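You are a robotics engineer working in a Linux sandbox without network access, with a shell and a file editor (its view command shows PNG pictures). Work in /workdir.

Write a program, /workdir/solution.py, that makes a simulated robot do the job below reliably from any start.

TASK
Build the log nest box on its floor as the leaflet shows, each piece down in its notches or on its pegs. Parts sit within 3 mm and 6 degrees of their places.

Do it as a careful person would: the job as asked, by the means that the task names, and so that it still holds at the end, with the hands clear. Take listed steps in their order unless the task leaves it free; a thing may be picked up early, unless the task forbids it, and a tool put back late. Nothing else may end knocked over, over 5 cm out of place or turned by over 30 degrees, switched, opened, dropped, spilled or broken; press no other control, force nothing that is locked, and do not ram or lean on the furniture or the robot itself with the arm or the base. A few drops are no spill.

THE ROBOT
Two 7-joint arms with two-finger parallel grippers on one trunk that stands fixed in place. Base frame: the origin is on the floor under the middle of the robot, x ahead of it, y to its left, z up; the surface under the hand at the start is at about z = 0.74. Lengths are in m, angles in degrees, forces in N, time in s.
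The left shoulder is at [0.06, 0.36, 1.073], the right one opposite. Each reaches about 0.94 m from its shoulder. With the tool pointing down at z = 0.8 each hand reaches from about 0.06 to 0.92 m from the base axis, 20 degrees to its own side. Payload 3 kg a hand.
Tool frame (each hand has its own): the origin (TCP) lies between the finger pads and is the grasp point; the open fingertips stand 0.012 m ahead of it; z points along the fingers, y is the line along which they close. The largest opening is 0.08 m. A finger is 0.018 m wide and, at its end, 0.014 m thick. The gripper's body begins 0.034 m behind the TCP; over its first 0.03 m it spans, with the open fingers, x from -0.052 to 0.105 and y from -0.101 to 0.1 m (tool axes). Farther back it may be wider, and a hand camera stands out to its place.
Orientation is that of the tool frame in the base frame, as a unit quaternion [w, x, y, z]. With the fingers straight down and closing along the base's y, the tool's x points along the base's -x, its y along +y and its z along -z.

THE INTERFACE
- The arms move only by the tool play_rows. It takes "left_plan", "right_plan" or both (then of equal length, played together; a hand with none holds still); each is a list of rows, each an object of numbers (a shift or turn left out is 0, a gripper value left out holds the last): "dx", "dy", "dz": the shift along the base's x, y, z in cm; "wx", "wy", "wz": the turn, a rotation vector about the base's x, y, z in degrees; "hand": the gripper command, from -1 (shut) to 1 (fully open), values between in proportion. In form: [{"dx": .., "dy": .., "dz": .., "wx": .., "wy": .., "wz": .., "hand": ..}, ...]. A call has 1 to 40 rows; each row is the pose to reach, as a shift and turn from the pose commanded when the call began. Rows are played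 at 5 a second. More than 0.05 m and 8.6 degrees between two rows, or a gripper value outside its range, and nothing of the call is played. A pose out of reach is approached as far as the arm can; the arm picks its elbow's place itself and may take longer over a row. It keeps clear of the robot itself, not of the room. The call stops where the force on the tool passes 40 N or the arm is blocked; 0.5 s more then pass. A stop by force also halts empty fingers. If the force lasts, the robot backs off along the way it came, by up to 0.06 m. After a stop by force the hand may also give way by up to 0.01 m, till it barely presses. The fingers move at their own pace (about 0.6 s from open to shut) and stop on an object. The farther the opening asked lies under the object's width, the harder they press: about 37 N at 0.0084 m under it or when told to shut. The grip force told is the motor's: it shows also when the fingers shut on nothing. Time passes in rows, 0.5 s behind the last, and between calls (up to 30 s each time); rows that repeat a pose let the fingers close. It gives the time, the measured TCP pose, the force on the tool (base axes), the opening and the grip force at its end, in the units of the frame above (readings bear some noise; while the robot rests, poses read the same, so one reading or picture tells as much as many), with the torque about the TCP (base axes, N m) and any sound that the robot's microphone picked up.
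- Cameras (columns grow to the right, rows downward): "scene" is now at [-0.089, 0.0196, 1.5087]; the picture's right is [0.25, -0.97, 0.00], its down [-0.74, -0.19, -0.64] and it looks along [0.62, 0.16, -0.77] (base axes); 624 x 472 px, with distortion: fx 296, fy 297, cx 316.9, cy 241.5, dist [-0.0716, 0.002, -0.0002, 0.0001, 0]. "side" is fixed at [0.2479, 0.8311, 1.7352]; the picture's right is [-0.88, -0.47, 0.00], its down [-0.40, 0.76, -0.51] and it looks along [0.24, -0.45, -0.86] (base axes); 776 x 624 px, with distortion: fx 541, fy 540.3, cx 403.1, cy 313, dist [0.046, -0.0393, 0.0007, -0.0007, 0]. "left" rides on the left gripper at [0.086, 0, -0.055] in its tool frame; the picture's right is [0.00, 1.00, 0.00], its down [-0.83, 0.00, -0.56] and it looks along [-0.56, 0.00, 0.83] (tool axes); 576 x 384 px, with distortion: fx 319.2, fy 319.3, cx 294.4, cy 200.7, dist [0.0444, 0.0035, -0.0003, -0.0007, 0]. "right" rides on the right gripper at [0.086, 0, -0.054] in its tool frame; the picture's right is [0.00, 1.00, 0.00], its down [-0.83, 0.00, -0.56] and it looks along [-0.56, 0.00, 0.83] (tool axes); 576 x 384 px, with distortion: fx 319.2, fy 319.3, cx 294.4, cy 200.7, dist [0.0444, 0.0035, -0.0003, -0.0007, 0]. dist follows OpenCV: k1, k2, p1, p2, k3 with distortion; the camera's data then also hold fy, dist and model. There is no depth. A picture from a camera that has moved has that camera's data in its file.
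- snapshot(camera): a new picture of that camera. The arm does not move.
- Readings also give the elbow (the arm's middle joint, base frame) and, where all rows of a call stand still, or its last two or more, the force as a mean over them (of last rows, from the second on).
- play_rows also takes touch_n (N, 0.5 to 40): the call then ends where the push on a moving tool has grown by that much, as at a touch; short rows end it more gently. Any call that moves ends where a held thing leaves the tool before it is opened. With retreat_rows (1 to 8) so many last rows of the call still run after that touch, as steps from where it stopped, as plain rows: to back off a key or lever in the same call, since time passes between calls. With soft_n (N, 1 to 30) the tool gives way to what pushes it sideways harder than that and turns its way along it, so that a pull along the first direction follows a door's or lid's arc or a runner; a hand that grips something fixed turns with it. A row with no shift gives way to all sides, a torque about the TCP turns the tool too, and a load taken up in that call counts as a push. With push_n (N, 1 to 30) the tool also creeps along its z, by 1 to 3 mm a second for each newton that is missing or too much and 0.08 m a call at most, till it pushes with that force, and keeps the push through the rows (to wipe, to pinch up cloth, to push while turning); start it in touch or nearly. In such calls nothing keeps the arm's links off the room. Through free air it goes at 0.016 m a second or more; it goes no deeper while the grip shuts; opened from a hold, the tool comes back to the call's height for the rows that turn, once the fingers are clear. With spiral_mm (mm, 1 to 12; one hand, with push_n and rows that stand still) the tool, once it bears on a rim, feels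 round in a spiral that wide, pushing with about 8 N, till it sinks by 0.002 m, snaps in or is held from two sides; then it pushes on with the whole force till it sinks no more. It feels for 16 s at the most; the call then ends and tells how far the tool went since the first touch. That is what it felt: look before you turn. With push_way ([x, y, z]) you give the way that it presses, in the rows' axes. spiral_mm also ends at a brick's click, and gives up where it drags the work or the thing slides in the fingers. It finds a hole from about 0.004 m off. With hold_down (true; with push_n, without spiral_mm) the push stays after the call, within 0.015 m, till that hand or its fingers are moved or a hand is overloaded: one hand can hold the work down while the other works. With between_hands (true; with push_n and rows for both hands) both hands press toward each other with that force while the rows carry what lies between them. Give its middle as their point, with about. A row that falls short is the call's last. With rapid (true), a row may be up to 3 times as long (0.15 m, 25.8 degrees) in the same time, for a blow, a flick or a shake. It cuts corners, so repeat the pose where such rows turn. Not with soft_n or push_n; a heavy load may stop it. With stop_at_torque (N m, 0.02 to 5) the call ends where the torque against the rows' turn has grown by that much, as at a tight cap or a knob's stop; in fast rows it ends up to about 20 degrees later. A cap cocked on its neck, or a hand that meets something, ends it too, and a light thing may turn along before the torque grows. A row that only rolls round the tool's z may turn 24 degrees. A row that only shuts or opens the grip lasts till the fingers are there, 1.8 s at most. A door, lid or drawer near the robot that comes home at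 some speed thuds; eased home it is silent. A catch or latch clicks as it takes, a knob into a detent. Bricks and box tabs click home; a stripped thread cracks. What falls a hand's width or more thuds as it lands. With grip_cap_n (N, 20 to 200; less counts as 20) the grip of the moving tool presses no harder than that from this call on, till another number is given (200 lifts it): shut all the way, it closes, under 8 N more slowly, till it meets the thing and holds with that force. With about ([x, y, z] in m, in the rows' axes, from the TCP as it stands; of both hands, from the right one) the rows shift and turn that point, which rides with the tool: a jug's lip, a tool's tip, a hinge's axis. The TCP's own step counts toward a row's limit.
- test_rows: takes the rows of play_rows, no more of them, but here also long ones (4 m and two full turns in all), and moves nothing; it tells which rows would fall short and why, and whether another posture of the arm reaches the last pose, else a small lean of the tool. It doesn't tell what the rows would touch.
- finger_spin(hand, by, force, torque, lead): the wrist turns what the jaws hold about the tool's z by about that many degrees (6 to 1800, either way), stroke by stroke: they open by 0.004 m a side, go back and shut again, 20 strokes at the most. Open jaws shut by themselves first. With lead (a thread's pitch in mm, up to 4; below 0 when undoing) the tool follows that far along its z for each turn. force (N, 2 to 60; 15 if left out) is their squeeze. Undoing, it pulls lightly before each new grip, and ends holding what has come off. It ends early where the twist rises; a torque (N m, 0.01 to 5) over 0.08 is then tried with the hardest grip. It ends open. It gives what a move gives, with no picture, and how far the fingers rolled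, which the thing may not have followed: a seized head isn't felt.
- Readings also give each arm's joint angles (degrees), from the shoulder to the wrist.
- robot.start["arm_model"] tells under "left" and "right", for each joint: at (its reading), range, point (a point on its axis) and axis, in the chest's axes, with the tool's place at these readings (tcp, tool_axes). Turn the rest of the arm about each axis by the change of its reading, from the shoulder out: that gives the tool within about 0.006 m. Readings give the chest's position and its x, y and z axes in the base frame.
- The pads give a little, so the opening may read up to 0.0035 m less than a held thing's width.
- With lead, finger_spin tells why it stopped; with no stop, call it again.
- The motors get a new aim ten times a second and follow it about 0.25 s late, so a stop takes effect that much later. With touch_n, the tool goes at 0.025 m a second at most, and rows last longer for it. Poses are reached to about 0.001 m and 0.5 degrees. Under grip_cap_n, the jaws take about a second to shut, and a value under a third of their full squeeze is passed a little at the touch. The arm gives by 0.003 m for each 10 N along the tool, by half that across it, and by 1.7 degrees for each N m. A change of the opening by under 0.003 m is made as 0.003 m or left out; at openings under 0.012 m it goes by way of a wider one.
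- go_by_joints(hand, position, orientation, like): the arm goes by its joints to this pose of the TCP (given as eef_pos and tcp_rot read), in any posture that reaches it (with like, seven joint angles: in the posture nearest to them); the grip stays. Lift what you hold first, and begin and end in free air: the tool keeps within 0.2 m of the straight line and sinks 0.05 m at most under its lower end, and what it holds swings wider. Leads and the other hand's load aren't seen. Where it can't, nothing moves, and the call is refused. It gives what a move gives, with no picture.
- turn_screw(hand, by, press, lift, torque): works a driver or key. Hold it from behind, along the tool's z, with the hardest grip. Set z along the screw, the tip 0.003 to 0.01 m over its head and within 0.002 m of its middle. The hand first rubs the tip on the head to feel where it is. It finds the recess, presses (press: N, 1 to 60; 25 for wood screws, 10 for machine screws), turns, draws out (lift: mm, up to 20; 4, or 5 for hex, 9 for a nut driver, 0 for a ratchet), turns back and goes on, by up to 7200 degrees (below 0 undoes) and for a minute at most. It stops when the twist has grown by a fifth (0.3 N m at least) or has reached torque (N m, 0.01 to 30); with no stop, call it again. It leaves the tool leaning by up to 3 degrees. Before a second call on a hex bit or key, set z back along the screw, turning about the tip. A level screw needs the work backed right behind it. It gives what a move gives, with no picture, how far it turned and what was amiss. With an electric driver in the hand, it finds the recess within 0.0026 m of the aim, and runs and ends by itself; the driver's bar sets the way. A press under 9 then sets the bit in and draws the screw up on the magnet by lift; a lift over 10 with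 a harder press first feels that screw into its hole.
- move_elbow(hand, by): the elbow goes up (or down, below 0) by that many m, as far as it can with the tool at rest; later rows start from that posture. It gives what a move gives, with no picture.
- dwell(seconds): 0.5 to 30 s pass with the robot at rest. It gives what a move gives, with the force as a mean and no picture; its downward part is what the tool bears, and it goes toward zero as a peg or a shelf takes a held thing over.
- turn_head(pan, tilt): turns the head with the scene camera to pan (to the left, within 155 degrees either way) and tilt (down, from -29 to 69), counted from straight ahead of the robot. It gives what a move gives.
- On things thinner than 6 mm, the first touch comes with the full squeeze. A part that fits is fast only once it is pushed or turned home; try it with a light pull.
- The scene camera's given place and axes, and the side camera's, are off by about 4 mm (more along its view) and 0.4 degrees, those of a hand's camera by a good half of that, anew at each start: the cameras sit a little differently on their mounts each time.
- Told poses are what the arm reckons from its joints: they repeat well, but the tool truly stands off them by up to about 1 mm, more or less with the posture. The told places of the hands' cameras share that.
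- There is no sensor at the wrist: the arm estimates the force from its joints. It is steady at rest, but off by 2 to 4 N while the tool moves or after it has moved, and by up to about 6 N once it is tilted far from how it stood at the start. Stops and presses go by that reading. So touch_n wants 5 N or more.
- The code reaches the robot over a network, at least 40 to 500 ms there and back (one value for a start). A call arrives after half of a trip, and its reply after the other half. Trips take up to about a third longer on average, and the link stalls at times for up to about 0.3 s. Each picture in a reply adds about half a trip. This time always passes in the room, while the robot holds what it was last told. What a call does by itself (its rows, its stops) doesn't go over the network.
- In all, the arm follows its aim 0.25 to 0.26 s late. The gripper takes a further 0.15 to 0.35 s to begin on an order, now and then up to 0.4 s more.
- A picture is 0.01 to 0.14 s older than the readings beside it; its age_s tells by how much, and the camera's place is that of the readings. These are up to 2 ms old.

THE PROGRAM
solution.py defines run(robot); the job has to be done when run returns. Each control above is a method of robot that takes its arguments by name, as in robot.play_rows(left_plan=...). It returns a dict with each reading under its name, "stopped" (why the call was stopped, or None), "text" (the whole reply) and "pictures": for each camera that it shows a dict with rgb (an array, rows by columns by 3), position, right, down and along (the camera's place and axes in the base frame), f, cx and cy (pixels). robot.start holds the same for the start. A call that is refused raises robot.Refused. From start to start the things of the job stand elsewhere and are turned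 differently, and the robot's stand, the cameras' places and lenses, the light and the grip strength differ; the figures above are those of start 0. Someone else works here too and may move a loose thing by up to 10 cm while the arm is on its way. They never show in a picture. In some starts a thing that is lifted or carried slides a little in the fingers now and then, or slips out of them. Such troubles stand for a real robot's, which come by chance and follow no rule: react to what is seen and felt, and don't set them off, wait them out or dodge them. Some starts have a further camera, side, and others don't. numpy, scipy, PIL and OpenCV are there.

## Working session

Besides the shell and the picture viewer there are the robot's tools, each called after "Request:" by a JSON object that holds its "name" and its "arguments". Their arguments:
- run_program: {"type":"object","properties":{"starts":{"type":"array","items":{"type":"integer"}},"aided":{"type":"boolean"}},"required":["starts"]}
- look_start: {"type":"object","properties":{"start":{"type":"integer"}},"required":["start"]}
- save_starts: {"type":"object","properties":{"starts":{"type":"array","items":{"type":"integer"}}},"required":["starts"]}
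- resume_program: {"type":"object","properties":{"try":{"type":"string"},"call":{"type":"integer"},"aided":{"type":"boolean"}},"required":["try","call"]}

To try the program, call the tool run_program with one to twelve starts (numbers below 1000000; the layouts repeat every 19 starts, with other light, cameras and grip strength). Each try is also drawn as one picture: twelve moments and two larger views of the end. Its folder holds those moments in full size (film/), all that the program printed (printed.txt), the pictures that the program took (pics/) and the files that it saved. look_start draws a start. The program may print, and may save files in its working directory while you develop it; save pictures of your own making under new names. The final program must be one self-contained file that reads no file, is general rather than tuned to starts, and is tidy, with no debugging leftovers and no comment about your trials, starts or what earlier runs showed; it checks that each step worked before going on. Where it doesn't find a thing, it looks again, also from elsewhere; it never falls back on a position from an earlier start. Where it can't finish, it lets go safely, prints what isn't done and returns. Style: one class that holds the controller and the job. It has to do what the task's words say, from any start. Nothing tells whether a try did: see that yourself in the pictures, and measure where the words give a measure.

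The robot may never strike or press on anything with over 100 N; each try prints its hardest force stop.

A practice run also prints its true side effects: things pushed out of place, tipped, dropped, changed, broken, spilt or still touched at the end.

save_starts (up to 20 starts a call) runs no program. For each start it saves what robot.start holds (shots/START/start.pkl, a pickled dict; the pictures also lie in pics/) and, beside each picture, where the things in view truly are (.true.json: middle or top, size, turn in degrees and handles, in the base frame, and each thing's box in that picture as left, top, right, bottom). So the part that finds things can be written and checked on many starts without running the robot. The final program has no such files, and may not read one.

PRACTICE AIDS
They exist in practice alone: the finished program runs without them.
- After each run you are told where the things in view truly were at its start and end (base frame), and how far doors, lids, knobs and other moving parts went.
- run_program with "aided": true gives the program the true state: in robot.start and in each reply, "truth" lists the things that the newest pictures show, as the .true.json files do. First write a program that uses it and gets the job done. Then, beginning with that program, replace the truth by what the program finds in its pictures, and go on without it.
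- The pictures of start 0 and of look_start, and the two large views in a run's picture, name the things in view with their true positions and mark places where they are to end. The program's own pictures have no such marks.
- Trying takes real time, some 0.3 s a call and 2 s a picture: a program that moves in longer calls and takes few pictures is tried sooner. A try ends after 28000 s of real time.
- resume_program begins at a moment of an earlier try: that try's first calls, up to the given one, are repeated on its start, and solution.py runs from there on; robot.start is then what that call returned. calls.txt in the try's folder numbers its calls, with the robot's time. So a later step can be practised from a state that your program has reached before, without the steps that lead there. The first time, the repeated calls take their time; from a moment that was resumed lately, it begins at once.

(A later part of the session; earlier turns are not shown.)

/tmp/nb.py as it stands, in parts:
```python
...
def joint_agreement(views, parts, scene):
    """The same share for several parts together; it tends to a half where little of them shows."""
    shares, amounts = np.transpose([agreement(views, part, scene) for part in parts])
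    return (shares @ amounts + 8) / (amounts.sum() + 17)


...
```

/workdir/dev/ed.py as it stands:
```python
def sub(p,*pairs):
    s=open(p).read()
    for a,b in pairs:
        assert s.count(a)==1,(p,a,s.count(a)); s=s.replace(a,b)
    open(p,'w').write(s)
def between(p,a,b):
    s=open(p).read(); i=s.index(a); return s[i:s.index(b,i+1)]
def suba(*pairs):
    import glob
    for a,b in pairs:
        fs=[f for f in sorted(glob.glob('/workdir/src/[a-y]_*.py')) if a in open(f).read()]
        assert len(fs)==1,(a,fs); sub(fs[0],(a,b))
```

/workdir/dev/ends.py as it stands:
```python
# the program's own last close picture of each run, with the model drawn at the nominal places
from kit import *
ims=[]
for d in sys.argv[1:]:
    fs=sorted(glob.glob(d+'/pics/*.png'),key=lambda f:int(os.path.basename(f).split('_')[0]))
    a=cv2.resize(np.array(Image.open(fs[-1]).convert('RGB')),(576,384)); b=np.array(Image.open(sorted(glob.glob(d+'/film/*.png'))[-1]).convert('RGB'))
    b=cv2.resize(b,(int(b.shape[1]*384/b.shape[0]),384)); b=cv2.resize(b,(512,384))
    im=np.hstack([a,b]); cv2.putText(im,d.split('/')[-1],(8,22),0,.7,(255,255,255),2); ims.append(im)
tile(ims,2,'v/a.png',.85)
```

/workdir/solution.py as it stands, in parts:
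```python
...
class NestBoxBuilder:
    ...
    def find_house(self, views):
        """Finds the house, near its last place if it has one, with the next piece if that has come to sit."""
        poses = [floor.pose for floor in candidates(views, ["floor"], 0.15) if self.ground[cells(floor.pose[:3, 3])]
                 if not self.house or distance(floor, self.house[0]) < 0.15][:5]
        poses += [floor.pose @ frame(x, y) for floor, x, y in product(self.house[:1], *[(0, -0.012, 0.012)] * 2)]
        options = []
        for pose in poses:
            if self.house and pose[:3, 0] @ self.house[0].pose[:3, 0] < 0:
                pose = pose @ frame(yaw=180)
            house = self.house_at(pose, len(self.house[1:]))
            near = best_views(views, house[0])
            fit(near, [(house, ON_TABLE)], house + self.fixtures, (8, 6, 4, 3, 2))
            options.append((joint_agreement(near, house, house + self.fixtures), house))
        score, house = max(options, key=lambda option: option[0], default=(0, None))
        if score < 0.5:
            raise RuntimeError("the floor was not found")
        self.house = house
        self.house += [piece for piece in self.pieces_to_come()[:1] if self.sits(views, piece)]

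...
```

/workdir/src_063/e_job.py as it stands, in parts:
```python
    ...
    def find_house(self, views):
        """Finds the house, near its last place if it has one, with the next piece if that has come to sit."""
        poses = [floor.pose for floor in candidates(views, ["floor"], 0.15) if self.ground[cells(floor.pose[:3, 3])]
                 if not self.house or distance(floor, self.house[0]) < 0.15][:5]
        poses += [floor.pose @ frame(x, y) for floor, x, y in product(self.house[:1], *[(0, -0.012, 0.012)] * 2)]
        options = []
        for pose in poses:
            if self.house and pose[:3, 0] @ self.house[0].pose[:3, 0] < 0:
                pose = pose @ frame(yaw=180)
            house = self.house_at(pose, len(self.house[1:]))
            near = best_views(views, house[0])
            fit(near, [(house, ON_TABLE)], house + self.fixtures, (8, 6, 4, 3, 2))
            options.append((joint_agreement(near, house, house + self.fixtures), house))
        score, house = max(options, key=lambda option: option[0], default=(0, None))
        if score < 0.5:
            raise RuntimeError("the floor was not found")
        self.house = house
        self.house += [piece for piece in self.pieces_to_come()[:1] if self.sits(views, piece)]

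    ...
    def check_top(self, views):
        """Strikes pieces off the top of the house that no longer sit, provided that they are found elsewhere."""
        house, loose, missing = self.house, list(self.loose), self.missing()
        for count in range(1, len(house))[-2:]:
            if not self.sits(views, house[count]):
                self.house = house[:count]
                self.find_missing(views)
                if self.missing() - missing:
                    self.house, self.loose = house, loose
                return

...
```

```bash
cd /workdir && rm -rf src_064 && cp -r src src_064 && grep -n "^STEPS" -B12 -A10 src/a_shapes.py && grep -n "def clashes" -A12 src/*.py && cat > /tmp/e4.py <<'EOF'
import sys; sys.path.insert(0,'dev')
from ed import *
suba(
('''            options.append((joint_agreement(near, house, house + self.fixtures), house))
''','''            walls = [piece for piece in house if piece.kind in ("floor", "long log", "short log")]
            options += [(joint_agreement(near, parts, house + self.fixtures), house) for parts in (house, walls)]
'''),
('for count in range(1, len(house))[-2:]:','for count in range(1, len(house))[-3:]:'))
EOF
python /tmp/e4.py && timeout 550 python dev/t64.py
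```

```text
260-    steps = []
261-    for course in range(7):
262-        z = (31.1 + 11.1 * course) * MM
263-        for side in (-1, 1):
264-            steps.append(("short log", frame(side * 66 * MM, 0, z, 90)) if course % 2 else
265-                         ("long log", frame(0, side * 48 * MM, z)))
266-    steps += [("gable", frame(side * 66 * MM, 0, 97.8 * MM, 90)) for side in (-1, 1)]
267-    steps += [("ridge", frame(z=159.4 * MM))]
268-    steps += [("roof", frame(0, side * 53.7 * MM, 127.9 * MM, roll=-side * 38)) for side in (-1, 1)]
269-    return steps + [("chimney", frame(z=170.4 * MM))]
270-
271-
272:STEPS = leaflet_steps()
src/a_shapes.py:248:def clashes(part, others):
src/a_shapes.py-249-    """Whether a good share of the part lies within the others."""
src/a_shapes.py-250-    core = apply(part.pose, core_of(part.shape)[::3])
src/a_shapes.py-251-    inside = np.zeros(len(core), bool)
src/a_shapes.py-252-    for other in others:
src/a_shapes.py-253-        for solid in other.shape.solids if distance(part, other) < 0.4 else ():
src/a_shapes.py-254-            inside |= (apply(inv(other.pose), core) @ solid[:, :3].T + solid[:, 3] < 0).all(1)
src/a_shapes.py-255-    return inside.mean() > 0.15
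src/a_shapes.py-256-
src/a_shapes.py-257-
src/a_shapes.py-258-def leaflet_steps():
src/a_shapes.py-259-    """The pieces in the leaflet's order, each with its place in the floor's frame."""
src/a_shapes.py-260-    steps = []
all 0.46 walls 0.58
17 102.23771023750305 Counter()
roof [0.464 0.031 0.74 ] [-0. -0.  1.] 0.92 False
chimney [ 0.717 -0.177  0.74 ] [-0.  0.  0.] 0.89 False
roof [0.564 0.711 0.74 ] [ -0.   0. 145.] 0.84 False
```

View /workdir/v/a.png

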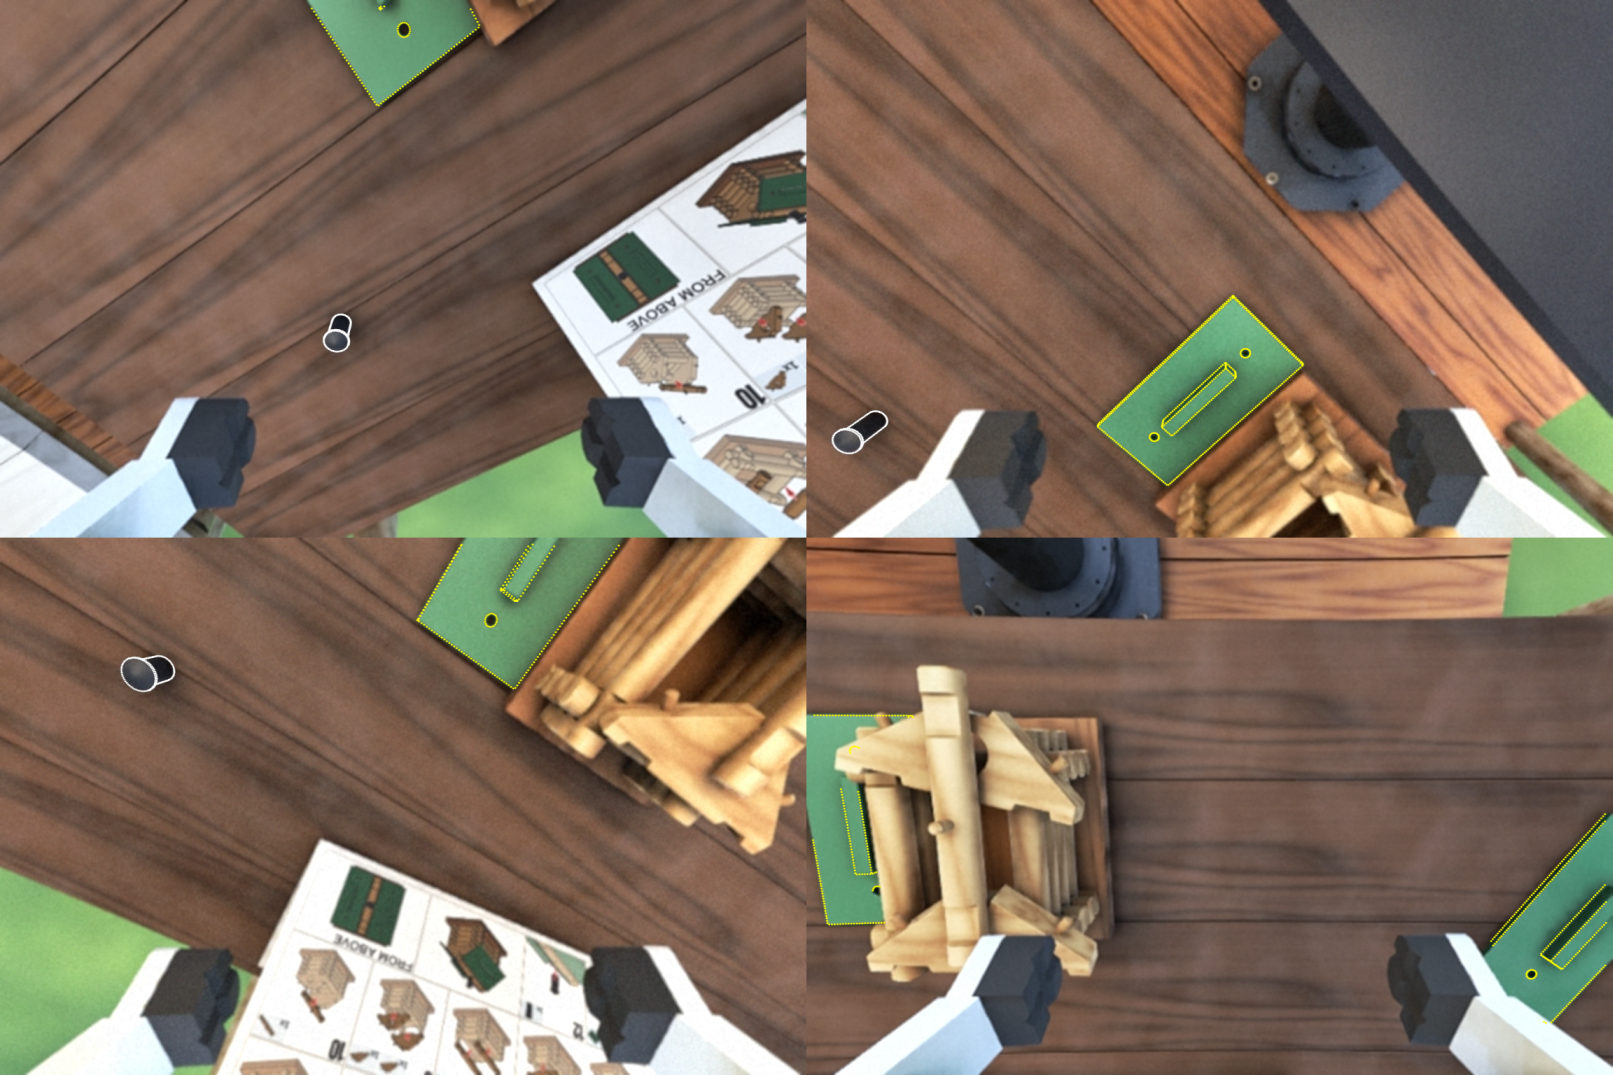

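```bash
cd /workdir && rm -rf src && cp -r src_064 src && python - <<'EOF'
import sys; sys.path.insert(0,'dev')
from ed import *
suba(('raise RuntimeError("the floor was not found")','raise RuntimeError("the floor, with all that is built on it, was not found")'))
EOF
cat src/[a-y]_*.py > solution.py && cp solution.py cand_066.py && rm -rf src_066 && cp -r src src_066 && awk 'length>120{print FILENAME": "FNR}' solution.py; python -c "import ast; ast.parse(open('solution.py').read())"; diff final_056.py solution.py | grep '^>'
```

```text
> from itertools import chain, islice, product, takewhile
> def load_boxes(load):
>     """A held part as columns of the same kind."""
>     local = apply(inv(load.seat), load.part.shape.cloud) / MM
>     cuts = np.array_split(local[local[:, 0].argsort()], 6)
>     return np.array([(cut[0, 0], cut[-1, 0], -1, abs(cut[:, 1]).max(), cut[:, 2].max()) for cut in cuts])
> 
> 
> # rise and greatest radius of the ways between two poses, low and direct ones first
> SWINGS = sorted(product(np.arange(0, 0.25, 0.03), (1, 0.62, 0.5, 0.38)), key=lambda way: way[0] - way[1] / 4)
> # room (mm) to keep on a way, in the order of choice; the least is for a hand that has no other way out
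> MARGINS, LEAST_MARGIN = (28, 18), 8
> # distances (mm) by which a hand draws back, row by row
> BACKING = np.array([3, 9, 18, 32, 52, 74, 90])
>     def withdraw(self, hand, way=None, drift=0):
>         path = np.outer(BACKING * MM, -tool[:3, 2] if way is None else way) + drift
>         self.play(hand, [frame(*shift) @ tool for shift in path])
>     def swing(self, hand, start, goal, rise, radius):
>         """Poses that rise, draw in to that radius, swing about the shoulder, reach out and sink."""
>         nodes, poses = np.array([a, a, a, b, b, b]), []
>         nodes[1:5, 2] = np.maximum(nodes[1:5, 2], min(a[2], b[2]) + rise)
>         nodes[2:4, 1] = np.minimum(nodes[2:4, 1], radius)
>         for one, other in zip(nodes, nodes[1:]):
>             way = abs(other - one)
>             length = norm([np.radians(way[0]) * max(one[1], other[1]), way[1], way[2]])
>             count = int(np.ceil(max(length / 0.042, norm([abs((other - one)[[0, 3]].sum()), *way[4:]]) / 7)))
>             poses += [self.from_polar(hand, one + (other - one) * (k + 1) / count) for k in range(count)]
>         return poses or [goal]
> 
>     def inland(self, points):
>         """How far the points are inside the table's rim, counted up to a hand's width."""
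>         depth = cv2.distanceTransform(hull_of(self.ground, 0).astype(np.uint8), cv2.DIST_L2, 5) * CELL
>         return np.minimum(depth[cells(points)], 0.1)
> 
>     def route(self, hand, start, goal, load=None, margins=MARGINS):
>         """A low way that leads past everything, and keeps a load from the table's rim; None if there is no way."""
>         cloud = cloud_of(without(self.scene(), load and load.part))
>         boxes = np.vstack([hand_boxes(0, 50), *(load_boxes(load) if load else ())])
>         ends = [(end, gap_to(cloud, end, boxes) - 2) for end in (start, goal)]
>         farthest = max(ARM_LENGTH - 0.006, self.stretch(hand, start), self.stretch(hand, goal)) + 0.002
> 
>         def clear(pose, margin):
>             """The margin (mm) holds everywhere but close to an end that has less."""
>             eased = (gap + 0.3 * norm((pose - end)[:2, 3]) / MM + 0.6 * apart(pose, end)[1] for end, gap in ends)
>             return (self.stretch(hand, pose) < farthest and gap_to(cloud, pose, boxes) >= min(margin, *eased)
>                     and self.arm_gap(hand, pose, cloud) > 0 and gap_to_table(pose, boxes) > 10)
> 
>         for margin in margins:
>             swings = (self.swing(hand, start, goal, *shape) for shape in SWINGS)
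>             ways = list(islice((way for way in swings if all(clear(pose, margin) for pose in way)), 6 if load else 1))
>             if len(ways) > 1:
>                 ways.sort(key=lambda way: -(self.inland(np.array([start, *way])[:, :3, 3]).min() // 0.02))
>             if ways:
>                 return ways[0]
>         poses = self.route(hand, self.tool(hand), goal, load, (*MARGINS, LEAST_MARGIN))
>             raise RuntimeError("the floor, with all that is built on it, was not found")
>     def drift_inwards(self, plan):
>         """Level shifts that lead a part away from the table's rim while it is lifted, as far as there is room."""
>         tool, cloud = self.tool(plan.hand), cloud_of(self.scene())
>         boxes = np.vstack([hand_boxes(0, plan.width), load_boxes(plan)])
>         path = np.outer(BACKING * MM, -tool[:3, 2])
>         lifted, wanted = cloud_of([plan.part]).mean(0) + path[-1], min(6, gap_to(cloud, tool, boxes) - 1)
>         shifts = [frame(yaw=yaw)[:3, 0] * length for length in (0, 0.02, 0.04, 0.06) for yaw in range(0, 360, 30)]
>         shifts.sort(key=lambda shift: 0.3 * norm(shift) - self.inland(lifted + shift))
>         for shift, heights in product(takewhile(norm, shifts), ((9, 52), (18, 74), (32, 90))):
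>             drift = np.outer(ramp(BACKING, *heights), shift)
>             steps = np.linspace((path + drift)[:-1], (path + drift)[1:], 4).reshape(-1, 3)
>             if all(gap_to(cloud, frame(*step) @ tool, boxes) > wanted for step in steps):
>                 return drift
>         return 0
> 
>         if askew(plan.part):
>             self.withdraw(plan.hand, UP)
>         else:
>             self.withdraw(plan.hand, drift=self.drift_inwards(plan))
```

Request:
{"name": "run_program", "arguments": {"starts": [183,190,191,192,193,194,195,196,197,198,199]}}

```text
start 183: the program ran to its end; ended at 1217 s after 526 calls; force stops 0; side effects: none; picture: runs/066_start183/film.png
truly, at the start (base frame, m): nest box floor middle [0.474, 0.168, 0.755], turned -179.0 degrees; long notched log middle [0.338, 0.372, 0.751], turned -91.0 degrees; long notched log middle [0.391, 0.416, 0.751], turned -94.0 degrees; short notched log middle [0.326, 0.006, 0.751], turned -92.0 degrees; short notched log middle [0.391, -0.011, 0.751], turned -94.0 degrees; long notched log middle [0.445, 0.437, 0.751], turned -90.0 degrees; long notched log middle [0.49, 0.418, 0.751], turned -90.0 degrees; short notched log middle [0.435, -0.015, 0.751], turned -90.0 degrees; short notched log middle [0.485, -0.011, 0.751], turned -95.0 degrees; long notched log middle [0.537, 0.45, 0.751], turned -85.0 degrees; long notched log middle [0.594, 0.445, 0.751], turned -88.0 degrees; short notched log middle [0.665, -0.047, 0.751], turned 61.0 degrees; short notched log middle [0.557, -0.011, 0.751], turned -85.0 degrees; long notched log middle [0.64, 0.384, 0.751], turned -88.0 degrees; long notched log middle [0.693, 0.416, 0.751], turned -94.0 degrees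; holed gable middle [0.383, -0.287, 0.771], turned 46.0 degrees
truly, at the end (base frame, m): nest box floor middle [0.474, 0.168, 0.755], turned -179.0 degrees; long notched log middle [0.473, 0.216, 0.771], turned -179.0 degrees; long notched log middle [0.475, 0.12, 0.771], turned 1.0 degrees; short notched log middle [0.54, 0.169, 0.782], turned -89.0 degrees; short notched log middle [0.541, 0.17, 0.827], turned -89.0 degrees; long notched log middle [0.473, 0.216, 0.793], turned -179.0 degrees; long notched log middle [0.475, 0.12, 0.793], turned -179.0 degrees; short notched log middle [0.409, 0.167, 0.827], turned -89.0 degrees; short notched log middle [0.408, 0.167, 0.804], turned -89.0 degrees; long notched log middle [0.475, 0.12, 0.815], turned -179.0 degrees; long notched log middle [0.476, 0.12, 0.838], turned -179.0 degrees; short notched log middle [0.54, 0.17, 0.804], turned 91.0 degrees; short notched log middle [0.408, 0.167, 0.782], turned -89.0 degrees; long notched log middle [0.473, 0.216, 0.815], turned -179.0 degrees; long notched log middle [0.474, 0.216, 0.838], turned 1.0 degrees; holed gable middle [0.409, 0.167, 0.869], turned 1.0 degrees
Piece 1: the long log left the fingers.
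Piece 12: the short log left the fingers.
Piece 18: the roof left the fingers.
The nest box is built.

start 190: the program ran to its end; ended at 1308 s after 549 calls; force stops 0; side effects: none; picture: runs/066_start190/film.png
truly, at the start (base frame, m): nest box floor middle [0.543, 0.223, 0.755], turned -179.0 degrees; long notched log middle [0.367, 0.389, 0.751], turned -95.0 degrees; long notched log middle [0.43, 0.433, 0.751], turned -92.0 degrees; short notched log middle [0.413, 0.009, 0.751], turned 53.0 degrees; short notched log middle [0.758, -0.043, 0.751], turned -83.0 degrees; long notched log middle [0.482, 0.431, 0.751], turned -84.0 degrees; long notched log middle [0.538, 0.452, 0.751], turned -87.0 degrees; short notched log middle [0.5, 0.0, 0.751], turned 93.0 degrees; short notched log middle [0.562, -0.006, 0.751], turned -94.0 degrees; long notched log middle [0.585, 0.435, 0.751], turned -90.0 degrees; long notched log middle [0.636, 0.469, 0.751], turned 81.0 degrees; short notched log middle [0.513, -0.269, 0.751], turned -1.0 degrees; short notched log middle [0.621, 0.003, 0.751], turned -98.0 degrees; long notched log middle [0.685, 0.435, 0.751], turned -90.0 degrees; long notched log middle [0.767, 0.409, 0.751], turned 116.0 degrees; holed gable middle [0.468, -0.116, 0.771], turned -88.0 degrees
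truly, at the end (base frame, m): nest box floor middle [0.543, 0.223, 0.755], turned -179.0 degrees; long notched log middle [0.542, 0.271, 0.838], turned 1.0 degrees; long notched log middle [0.543, 0.271, 0.771], turned -179.0 degrees; short notched log middle [0.477, 0.222, 0.782], turned 91.0 degrees; short notched log middle [0.477, 0.222, 0.827], turned -89.0 degrees; long notched log middle [0.544, 0.175, 0.771], turned -179.0 degrees; long notched log middle [0.542, 0.272, 0.815], turned 1.0 degrees; short notched log middle [0.609, 0.224, 0.782], turned 91.0 degrees; short notched log middle [0.609, 0.225, 0.804], turned -89.0 degrees; long notched log middle [0.544, 0.175, 0.838], turned 1.0 degrees; long notched log middle [0.544, 0.176, 0.815], turned -179.0 degrees; short notched log middle [0.609, 0.225, 0.827], turned -89.0 degrees; short notched log middle [0.477, 0.222, 0.804], turned -89.0 degrees; long notched log middle [0.544, 0.175, 0.793], turned -179.0 degrees; long notched log middle [0.542, 0.271, 0.793], turned -179.0 degrees; holed gable middle [0.609, 0.224, 0.869], turned -179.0 degrees
Piece 6: the long log left the fingers.
Piece 6: the long log left the fingers.
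Piece 7: the short log left the fingers.
Piece 14: the long log left the fingers.
The nest box is built.

start 191: the program ran to its end; ended at 977 s after 389 calls; force stops 0; side effects: none; picture: runs/066_start191/film.png
truly, at the start (base frame, m): nest box floor middle [0.532, 0.249, 0.755], turned -4.0 degrees; long notched log middle [0.432, 0.498, 0.751], turned -94.0 degrees; long notched log middle [0.485, 0.485, 0.751], turned -90.0 degrees; short notched log middle [0.432, 0.02, 0.751], turned -85.0 degrees; short notched log middle [0.485, 0.021, 0.751], turned -85.0 degrees; long notched log middle [0.534, 0.482, 0.751], turned -87.0 degrees; long notched log middle [0.585, 0.485, 0.751], turned -90.0 degrees; short notched log middle [0.535, 0.05, 0.751], turned -89.0 degrees; short notched log middle [0.592, 0.04, 0.751], turned -91.0 degrees; long notched log middle [0.628, 0.53, 0.751], turned -89.0 degrees; long notched log middle [0.687, 0.453, 0.751], turned -91.0 degrees; short notched log middle [0.635, 0.035, 0.751], turned -90.0 degrees; short notched log middle [0.69, 0.004, 0.751], turned -81.0 degrees; long notched log middle [0.768, 0.475, 0.751], turned 82.0 degrees; long notched log middle [0.785, 0.632, 0.751], turned -168.0 degrees; holed gable middle [0.63, -0.245, 0.771], turned -129.0 degrees
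truly, at the end (base frame, m): nest box floor middle [0.532, 0.249, 0.755], turned -4.0 degrees; long notched log middle [0.529, 0.201, 0.771], turned 176.0 degrees; long notched log middle [0.535, 0.297, 0.815], turned 176.0 degrees; short notched log middle [0.598, 0.244, 0.804], turned -94.0 degrees; short notched log middle [0.467, 0.254, 0.782], turned -94.0 degrees; long notched log middle [0.528, 0.201, 0.815], turned -4.0 degrees; long notched log middle [0.536, 0.297, 0.838], turned 176.0 degrees; short notched log middle [0.598, 0.244, 0.782], turned -94.0 degrees; short notched log middle [0.466, 0.254, 0.827], turned -94.0 degrees; long notched log middle [0.529, 0.202, 0.838], turned 176.0 degrees; long notched log middle [0.536, 0.297, 0.771], turned 176.0 degrees; short notched log middle [0.598, 0.244, 0.827], turned -94.0 degrees; short notched log middle [0.466, 0.254, 0.804], turned -94.0 degrees; long notched log middle [0.535, 0.297, 0.793], turned -4.0 degrees; long notched log middle [0.529, 0.201, 0.793], turned 176.0 degrees; holed gable middle [0.466, 0.255, 0.869], turned -4.0 degrees
The nest box is built.

start 192: the program ran to its end; ended at 1041 s after 452 calls; force stops 0; side effects: none; picture: runs/066_start192/film.png
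truly, at the start (base frame, m): nest box floor middle [0.573, 0.088, 0.755], turned -6.0 degrees; long notched log middle [0.425, 0.402, 0.751], turned -94.0 degrees; long notched log middle [0.484, 0.337, 0.751], turned -94.0 degrees; short notched log middle [0.48, -0.073, 0.751], turned -12.0 degrees; short notched log middle [0.414, 0.09, 0.751], turned 94.0 degrees; long notched log middle [0.539, 0.344, 0.751], turned -89.0 degrees; long notched log middle [0.585, 0.335, 0.751], turned -90.0 degrees; short notched log middle [0.709, -0.126, 0.751], turned -112.0 degrees; short notched log middle [0.592, -0.144, 0.751], turned -89.0 degrees; long notched log middle [0.636, 0.301, 0.751], turned -93.0 degrees; long notched log middle [0.687, 0.334, 0.751], turned -87.0 degrees; short notched log middle [0.635, -0.115, 0.751], turned -90.0 degrees; short notched log middle [0.844, -0.183, 0.751], turned 118.0 degrees; long notched log middle [0.741, 0.343, 0.751], turned -87.0 degrees; long notched log middle [0.804, 0.32, 0.751], turned -89.0 degrees; holed gable middle [0.55, -0.283, 0.771], turned -85.0 degrees
truly, at the end (base frame, m): nest box floor middle [0.573, 0.088, 0.755], turned -6.0 degrees; long notched log middle [0.568, 0.04, 0.771], turned 174.0 degrees; long notched log middle [0.578, 0.135, 0.771], turned 174.0 degrees; short notched log middle [0.507, 0.095, 0.782], turned 84.0 degrees; short notched log middle [0.639, 0.081, 0.782], turned 84.0 degrees; long notched log middle [0.578, 0.136, 0.838], turned -6.0 degrees; long notched log middle [0.568, 0.04, 0.815], turned -6.0 degrees; short notched log middle [0.639, 0.081, 0.804], turned -96.0 degrees; short notched log middle [0.638, 0.081, 0.827], turned -96.0 degrees; long notched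 log middle [0.578, 0.136, 0.793], turned -6.0 degrees; long notched log middle [0.568, 0.04, 0.793], turned -6.0 degrees; short notched log middle [0.507, 0.094, 0.804], turned -96.0 degrees; short notched log middle [0.507, 0.095, 0.827], turned -96.0 degrees; long notched log middle [0.578, 0.135, 0.815], turned -6.0 degrees; long notched log middle [0.568, 0.04, 0.838], turned -6.0 degrees; holed gable middle [0.639, 0.082, 0.869], turned -6.0 degrees
Piece 7: the right hand met something.
The nest box is built.

start 193: the program ran to its end; ended at 935 s after 428 calls; force stops 0; side effects: none; picture: runs/066_start193/film.png
truly, at the start (base frame, m): nest box floor middle [0.585, 0.262, 0.755], turned 175.0 degrees; long notched log middle [0.414, 0.359, 0.751], turned 81.0 degrees; long notched log middle [0.473, 0.512, 0.751], turned -91.0 degrees; short notched log middle [0.421, 0.118, 0.751], turned -88.0 degrees; short notched log middle [0.479, 0.024, 0.751], turned -89.0 degrees; long notched log middle [0.517, 0.469, 0.751], turned -88.0 degrees; long notched log middle [0.584, 0.49, 0.751], turned -95.0 degrees; short notched log middle [0.531, 0.043, 0.751], turned -95.0 degrees; short notched log middle [0.585, 0.073, 0.751], turned -89.0 degrees; long notched log middle [0.639, 0.47, 0.751], turned -89.0 degrees; long notched log middle [0.685, 0.485, 0.751], turned -90.0 degrees; short notched log middle [0.663, 0.039, 0.751], turned -71.0 degrees; short notched log middle [0.798, -0.004, 0.751], turned -96.0 degrees; long notched log middle [0.759, 0.425, 0.751], turned -106.0 degrees; long notched log middle [0.62, 0.638, 0.751], turned 163.0 degrees; holed gable middle [0.451, -0.179, 0.771], turned -158.0 degrees
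truly, at the end (base frame, m): nest box floor middle [0.585, 0.262, 0.755], turned 175.0 degrees; long notched log middle [0.589, 0.31, 0.771], turned -5.0 degrees; long notched log middle [0.582, 0.214, 0.815], turned 175.0 degrees; short notched log middle [0.651, 0.256, 0.782], turned -95.0 degrees; short notched log middle [0.652, 0.256, 0.827], turned -95.0 degrees; long notched log middle [0.59, 0.309, 0.815], turned -5.0 degrees; long notched log middle [0.581, 0.214, 0.771], turned 175.0 degrees; short notched log middle [0.52, 0.267, 0.804], turned -95.0 degrees; short notched log middle [0.652, 0.256, 0.804], turned -95.0 degrees; long notched log middle [0.59, 0.309, 0.838], turned 175.0 degrees; long notched log middle [0.582, 0.213, 0.838], turned 175.0 degrees; short notched log middle [0.52, 0.267, 0.782], turned -95.0 degrees; short notched log middle [0.52, 0.267, 0.827], turned -95.0 degrees; long notched log middle [0.59, 0.31, 0.793], turned 175.0 degrees; long notched log middle [0.582, 0.214, 0.793], turned 175.0 degrees; holed gable middle [0.652, 0.256, 0.869], turned 175.0 degrees
Piece 13: a roof is no longer where it was.
The nest box is built.

start 194: the program ran to its end; ended at 1043 s after 495 calls; force stops 0; side effects: none; picture: runs/066_start194/film.png
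truly, at the start (base frame, m): nest box floor middle [0.431, 0.179, 0.755], turned -173.0 degrees; long notched log middle [0.331, 0.463, 0.751], turned -88.0 degrees; long notched log middle [0.413, 0.445, 0.751], turned -86.0 degrees; short notched log middle [0.341, -0.038, 0.751], turned -88.0 degrees; short notched log middle [0.395, -0.045, 0.751], turned -91.0 degrees; long notched log middle [0.402, 0.306, 0.751], turned 1.0 degrees; long notched log middle [0.49, 0.451, 0.751], turned -94.0 degrees; short notched log middle [0.441, -0.03, 0.751], turned -91.0 degrees; short notched log middle [0.485, -0.015, 0.751], turned -90.0 degrees; long notched log middle [0.543, 0.43, 0.751], turned -91.0 degrees; long notched log middle [0.585, 0.435, 0.751], turned -90.0 degrees; short notched log middle [0.533, -0.024, 0.751], turned -94.0 degrees; short notched log middle [0.61, 0.02, 0.751], turned -104.0 degrees; long notched log middle [0.635, 0.435, 0.751], turned -90.0 degrees; long notched log middle [0.763, 0.546, 0.751], turned 149.0 degrees; holed gable middle [0.428, -0.264, 0.771], turned 60.0 degrees
truly, at the end (base frame, m): nest box floor middle [0.431, 0.179, 0.755], turned -173.0 degrees; long notched log middle [0.425, 0.227, 0.838], turned -173.0 degrees; long notched log middle [0.425, 0.227, 0.771], turned -173.0 degrees; short notched log middle [0.496, 0.187, 0.827], turned -83.0 degrees; short notched log middle [0.365, 0.171, 0.827], turned -83.0 degrees; long notched log middle [0.437, 0.132, 0.771], turned 7.0 degrees; long notched log middle [0.425, 0.226, 0.793], turned -173.0 degrees; short notched log middle [0.496, 0.187, 0.804], turned -83.0 degrees; short notched log middle [0.365, 0.171, 0.804], turned -83.0 degrees; long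 notched log middle [0.436, 0.132, 0.838], turned 7.0 degrees; long notched log middle [0.425, 0.227, 0.815], turned -173.0 degrees; short notched log middle [0.497, 0.187, 0.782], turned -83.0 degrees; short notched log middle [0.366, 0.171, 0.782], turned -83.0 degrees; long notched log middle [0.436, 0.132, 0.815], turned -173.0 degrees; long notched log middle [0.437, 0.131, 0.793], turned -173.0 degrees; holed gable middle [0.365, 0.171, 0.869], turned -173.0 degrees
Piece 4: the left fingers did not close on their part.
Piece 13: the long log left the fingers.
Piece 15: the gable left the fingers.
The nest box is built.

start 195: the program ran to its end; ended at 1026 s after 438 calls; force stops 0; side effects: none; picture: runs/066_start195/film.png
truly, at the start (base frame, m): nest box floor middle [0.54, 0.119, 0.755], turned 169.0 degrees; long notched log middle [0.418, 0.331, 0.751], turned -88.0 degrees; long notched log middle [0.485, 0.335, 0.751], turned -90.0 degrees; short notched log middle [0.441, -0.156, 0.751], turned -92.0 degrees; short notched log middle [0.493, -0.118, 0.751], turned -87.0 degrees; long notched log middle [0.535, 0.335, 0.751], turned -90.0 degrees; long notched log middle [0.585, 0.335, 0.751], turned -90.0 degrees; short notched log middle [0.544, -0.124, 0.751], turned -89.0 degrees; short notched log middle [0.6, -0.129, 0.751], turned 78.0 degrees; long notched log middle [0.635, 0.335, 0.751], turned -90.0 degrees; long notched log middle [0.674, 0.434, 0.751], turned 90.0 degrees; short notched log middle [0.732, -0.076, 0.751], turned 8.0 degrees; short notched log middle [0.802, -0.214, 0.751], turned 84.0 degrees; long notched log middle [0.734, 0.328, 0.751], turned -88.0 degrees; long notched log middle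 [0.903, 0.352, 0.751], turned 90.0 degrees; holed gable middle [0.436, -0.328, 0.771], turned -17.0 degrees
truly, at the end (base frame, m): nest box floor middle [0.54, 0.119, 0.755], turned 169.0 degrees; long notched log middle [0.55, 0.166, 0.771], turned -11.0 degrees; long notched log middle [0.532, 0.072, 0.771], turned -11.0 degrees; short notched log middle [0.605, 0.105, 0.827], turned -101.0 degrees; short notched log middle [0.606, 0.106, 0.804], turned -101.0 degrees; long notched log middle [0.55, 0.166, 0.793], turned -11.0 degrees; long notched log middle [0.532, 0.071, 0.793], turned -11.0 degrees; short notched log middle [0.476, 0.131, 0.804], turned -101.0 degrees; short notched log middle [0.476, 0.131, 0.782], turned 79.0 degrees; long notched log middle [0.55, 0.165, 0.815], turned 169.0 degrees; long notched log middle [0.549, 0.165, 0.838], turned -11.0 degrees; short notched log middle [0.606, 0.106, 0.782], turned 79.0 degrees; short notched log middle [0.476, 0.131, 0.827], turned 79.0 degrees; long notched log middle [0.532, 0.071, 0.815], turned 169.0 degrees; long notched log middle [0.531, 0.071, 0.838], turned 169.0 degrees; holed gable middle [0.476, 0.131, 0.869], turned -11.0 degrees
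Piece 10: the long log left the fingers.
The nest box is built.

start 196: the program ran to its end; ended at 821 s after 392 calls; force stops 0; side effects: none; picture: runs/066_start196/film.png
truly, at the start (base frame, m): nest box floor middle [0.531, 0.176, 0.755], turned -175.0 degrees; long notched log middle [0.422, 0.382, 0.751], turned -83.0 degrees; long notched log middle [0.483, 0.389, 0.751], turned -85.0 degrees; short notched log middle [0.481, -0.032, 0.751], turned -82.0 degrees; short notched log middle [0.51, -0.327, 0.751], turned -21.0 degrees; long notched log middle [0.531, 0.4, 0.751], turned -90.0 degrees; long notched log middle [0.591, 0.395, 0.751], turned -91.0 degrees; short notched log middle [0.539, -0.042, 0.751], turned -94.0 degrees; short notched log middle [0.593, -0.055, 0.751], turned -93.0 degrees; long notched log middle [0.635, 0.385, 0.751], turned -90.0 degrees; long notched log middle [0.686, 0.364, 0.751], turned 95.0 degrees; short notched log middle [0.641, -0.026, 0.751], turned -88.0 degrees; short notched log middle [0.689, -0.063, 0.751], turned -93.0 degrees; long notched log middle [0.634, 0.536, 0.751], turned -179.0 degrees; long notched log middle [0.798, 0.391, 0.751], turned 58.0 degrees; holed gable middle [0.596, -0.171, 0.771], turned -89.0 degrees
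truly, at the end (base frame, m): nest box floor middle [0.531, 0.176, 0.755], turned -175.0 degrees; long notched log middle [0.535, 0.128, 0.771], turned 5.0 degrees; long notched log middle [0.527, 0.223, 0.793], turned 5.0 degrees; short notched log middle [0.465, 0.17, 0.782], turned -85.0 degrees; short notched log middle [0.597, 0.181, 0.827], turned -85.0 degrees; long notched log middle [0.536, 0.127, 0.815], turned -175.0 degrees; long notched log middle [0.527, 0.223, 0.838], turned 5.0 degrees; short notched log middle [0.597, 0.182, 0.782], turned -85.0 degrees; short notched log middle [0.466, 0.169, 0.804], turned -85.0 degrees; long notched log middle [0.536, 0.127, 0.838], turned -175.0 degrees; long notched log middle [0.528, 0.223, 0.815], turned 5.0 degrees; short notched log middle [0.597, 0.181, 0.804], turned -85.0 degrees; short notched log middle [0.466, 0.169, 0.827], turned -85.0 degrees; long notched log middle [0.527, 0.224, 0.771], turned -175.0 degrees; long notched log middle [0.536, 0.128, 0.793], turned 5.0 degrees; holed gable middle [0.597, 0.181, 0.869], turned -175.0 degrees
The nest box is built.

start 197: the program ran to its end; ended at 1149 s after 521 calls; force stops 0; side effects: none; picture: runs/066_start197/film.png
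truly, at the start (base frame, m): nest box floor middle [0.404, 0.238, 0.755], turned 91.0 degrees; long notched log middle [0.262, 0.513, 0.751], turned -91.0 degrees; long notched log middle [0.321, 0.486, 0.751], turned -91.0 degrees; short notched log middle [0.263, 0.102, 0.751], turned 102.0 degrees; short notched log middle [0.318, 0.022, 0.751], turned -91.0 degrees; long notched log middle [0.368, 0.477, 0.751], turned -92.0 degrees; long notched log middle [0.436, 0.498, 0.751], turned -91.0 degrees; short notched log middle [0.395, -0.267, 0.751], turned 3.0 degrees; short notched log middle [0.41, 0.023, 0.751], turned -63.0 degrees; long notched log middle [0.483, 0.507, 0.751], turned -86.0 degrees; long notched log middle [0.531, 0.424, 0.751], turned -91.0 degrees; short notched log middle [0.485, 0.035, 0.751], turned -90.0 degrees; short notched log middle [0.535, 0.035, 0.751], turned -90.0 degrees; long notched log middle [0.591, 0.466, 0.751], turned -78.0 degrees; long notched log middle [0.682, 0.452, 0.751], turned 84.0 degrees; holed gable middle [0.66, -0.174, 0.771], turned -91.0 degrees
truly, at the end (base frame, m): nest box floor middle [0.404, 0.238, 0.755], turned 91.0 degrees; long notched log middle [0.451, 0.24, 0.838], turned -89.0 degrees; long notched log middle [0.356, 0.237, 0.815], turned 91.0 degrees; short notched log middle [0.402, 0.304, 0.827], turned 1.0 degrees; short notched log middle [0.405, 0.173, 0.827], turned -179.0 degrees; long notched log middle [0.452, 0.24, 0.815], turned -89.0 degrees; long notched log middle [0.452, 0.239, 0.793], turned 91.0 degrees; short notched log middle [0.403, 0.304, 0.782], turned 1.0 degrees; short notched log middle [0.405, 0.172, 0.782], turned 1.0 degrees; long notched log middle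 [0.356, 0.238, 0.793], turned 91.0 degrees; long notched log middle [0.452, 0.239, 0.771], turned 91.0 degrees; short notched log middle [0.405, 0.172, 0.804], turned -179.0 degrees; short notched log middle [0.403, 0.304, 0.804], turned 1.0 degrees; long notched log middle [0.356, 0.237, 0.771], turned -89.0 degrees; long notched log middle [0.355, 0.237, 0.838], turned 91.0 degrees; holed gable middle [0.402, 0.305, 0.869], turned -89.0 degrees
Piece 4: the short log left the fingers.
Piece 14: the long log left the fingers.
Piece 14: the long log left the fingers.
The nest box is built.

start 198: the program ran to its end; ended at 915 s after 456 calls; force stops 0; side effects: none; picture: runs/066_start198/film.png
truly, at the start (base frame, m): nest box floor middle [0.597, 0.281, 0.755], turned -174.0 degrees; long notched log middle [0.425, 0.551, 0.751], turned -81.0 degrees; long notched log middle [0.497, 0.534, 0.751], turned -90.0 degrees; short notched log middle [0.425, 0.168, 0.751], turned 79.0 degrees; short notched log middle [0.531, 0.073, 0.751], turned -77.0 degrees; long notched log middle [0.535, 0.535, 0.751], turned -90.0 degrees; long notched log middle [0.628, 0.496, 0.751], turned -88.0 degrees; short notched log middle [0.715, -0.156, 0.751], turned -29.0 degrees; short notched log middle [0.592, 0.077, 0.751], turned -90.0 degrees; long notched log middle [0.754, 0.706, 0.751], turned 84.0 degrees; long notched log middle [0.696, 0.55, 0.751], turned -85.0 degrees; short notched log middle [0.637, 0.067, 0.751], turned -88.0 degrees; short notched log middle [0.707, 0.088, 0.751], turned -83.0 degrees; long notched log middle [0.605, 0.706, 0.751], turned -9.0 degrees; long notched log middle [0.876, 0.629, 0.751], turned 98.0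 degrees; holed gable middle [0.531, -0.073, 0.771], turned -61.0 degrees
truly, at the end (base frame, m): nest box floor middle [0.597, 0.281, 0.755], turned -174.0 degrees; long notched log middle [0.592, 0.328, 0.793], turned -174.0 degrees; long notched log middle [0.592, 0.328, 0.815], turned -174.0 degrees; short notched log middle [0.532, 0.273, 0.782], turned 96.0 degrees; short notched log middle [0.532, 0.274, 0.804], turned -84.0 degrees; long notched log middle [0.603, 0.232, 0.838], turned -174.0 degrees; long notched log middle [0.602, 0.233, 0.771], turned -174.0 degrees; short notched log middle [0.663, 0.288, 0.827], turned -84.0 degrees; short notched log middle [0.532, 0.273, 0.827], turned -84.0 degrees; long notched log middle [0.603, 0.233, 0.815], turned 6.0 degrees; long notched log middle [0.602, 0.233, 0.793], turned -174.0 degrees; short notched log middle [0.663, 0.288, 0.804], turned -84.0 degrees; short notched log middle [0.663, 0.287, 0.782], turned -84.0 degrees; long notched log middle [0.592, 0.328, 0.771], turned 6.0 degrees; long notched log middle [0.592, 0.328, 0.838], turned 6.0 degrees; holed gable middle [0.663, 0.287, 0.869], turned -173.0 degrees
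Piece 2: the long log left the fingers.
The nest box is built.

start 199: the program ran to its end; ended at 885 s after 412 calls; force stops 0; side effects: none; picture: runs/066_start199/film.png
truly, at the start (base frame, m): nest box floor middle [0.5, 0.134, 0.755], turned -169.0 degrees; long notched log middle [0.373, 0.391, 0.751], turned -84.0 degrees; long notched log middle [0.438, 0.349, 0.751], turned -95.0 degrees; short notched log middle [0.359, -0.166, 0.751], turned 101.0 degrees; short notched log middle [0.495, -0.216, 0.751], turned 175.0 degrees; long notched log middle [0.513, 0.394, 0.751], turned -102.0 degrees; long notched log middle [0.788, 0.367, 0.751], turned -86.0 degrees; short notched log middle [0.456, -0.058, 0.751], turned -62.0 degrees; short notched log middle [0.544, -0.062, 0.751], turned -88.0 degrees; long notched log middle [0.587, 0.382, 0.751], turned -94.0 degrees; long notched log middle [0.639, 0.389, 0.751], turned -91.0 degrees; short notched log middle [0.585, -0.065, 0.751], turned -90.0 degrees; short notched log middle [0.644, -0.066, 0.751], turned -101.0 degrees; long notched log middle [0.68, 0.371, 0.751], turned -89.0 degrees; long notched log middle [0.732, 0.402, 0.751], turned -93.0 degrees; holed gable middle [0.54, -0.269, 0.771], turned -92.0 degrees
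truly, at the end (base frame, m): nest box floor middle [0.5, 0.134, 0.755], turned -169.0 degrees; long notched log middle [0.509, 0.087, 0.815], turned -169.0 degrees; long notched log middle [0.509, 0.087, 0.793], turned -169.0 degrees; short notched log middle [0.565, 0.146, 0.782], turned 101.0 degrees; short notched log middle [0.565, 0.146, 0.827], turned -79.0 degrees; long notched log middle [0.491, 0.181, 0.771], turned 11.0 degrees; long notched log middle [0.491, 0.181, 0.838], turned 11.0 degrees; short notched log middle [0.435, 0.122, 0.782], turned -79.0 degrees; short notched log middle [0.435, 0.122, 0.827], turned -79.0 degrees; long notched log middle [0.509, 0.087, 0.771], turned -169.0 degrees; long notched log middle [0.508, 0.087, 0.838], turned -169.0 degrees; short notched log middle [0.565, 0.146, 0.804], turned -79.0 degrees; short notched log middle [0.435, 0.121, 0.804], turned -79.0 degrees; long notched log middle [0.491, 0.181, 0.815], turned -169.0 degrees; long notched log middle [0.491, 0.181, 0.793], turned -169.0 degrees; holed gable middle [0.565, 0.146, 0.869], turned 10.0 degrees
Piece 1: the left hand met something.
The nest box is built.
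```

```bash
cd /workdir && cp solution.py final_066.py && python dev/ends.py runs/066_* && cat dev/meas.sh && sed -n 1,40p dev/cal.py
```

```text
cat final_056.py dev/measure_tail.py > solution.py; echo "WHICH = '$1'" >> solution.py; tail -1 runs/$1/calls.txt | cut -c1-60
from kit import *
class R:
    start=pickle.load(open('/workdir/shots/0/start.pkl','rb')); Refused=KeyError
for d in sys.argv[1:]:
    PM=picmap(d); ns=sorted(PM); job=NestBoxBuilder(R)
    def V(ns):
        out=[]
        for n in ns:
            v=loadview(PM[n]); v.pose=v.told@job.mounts[v.hand]; v.colours=colours(v); out.append(v)
        return out
    job.overview=lambda:V(ns[:14]); rest=[ns[16:18],ns[14:16]]
    job.close_views=lambda*a:V(rest.pop()) if rest else []
    job.survey(); pickle.dump((job.mounts,job.house[0].pose,job.fixtures[0].pose),open('dev/cal_%s.pkl'%d[5:],'wb'))
```

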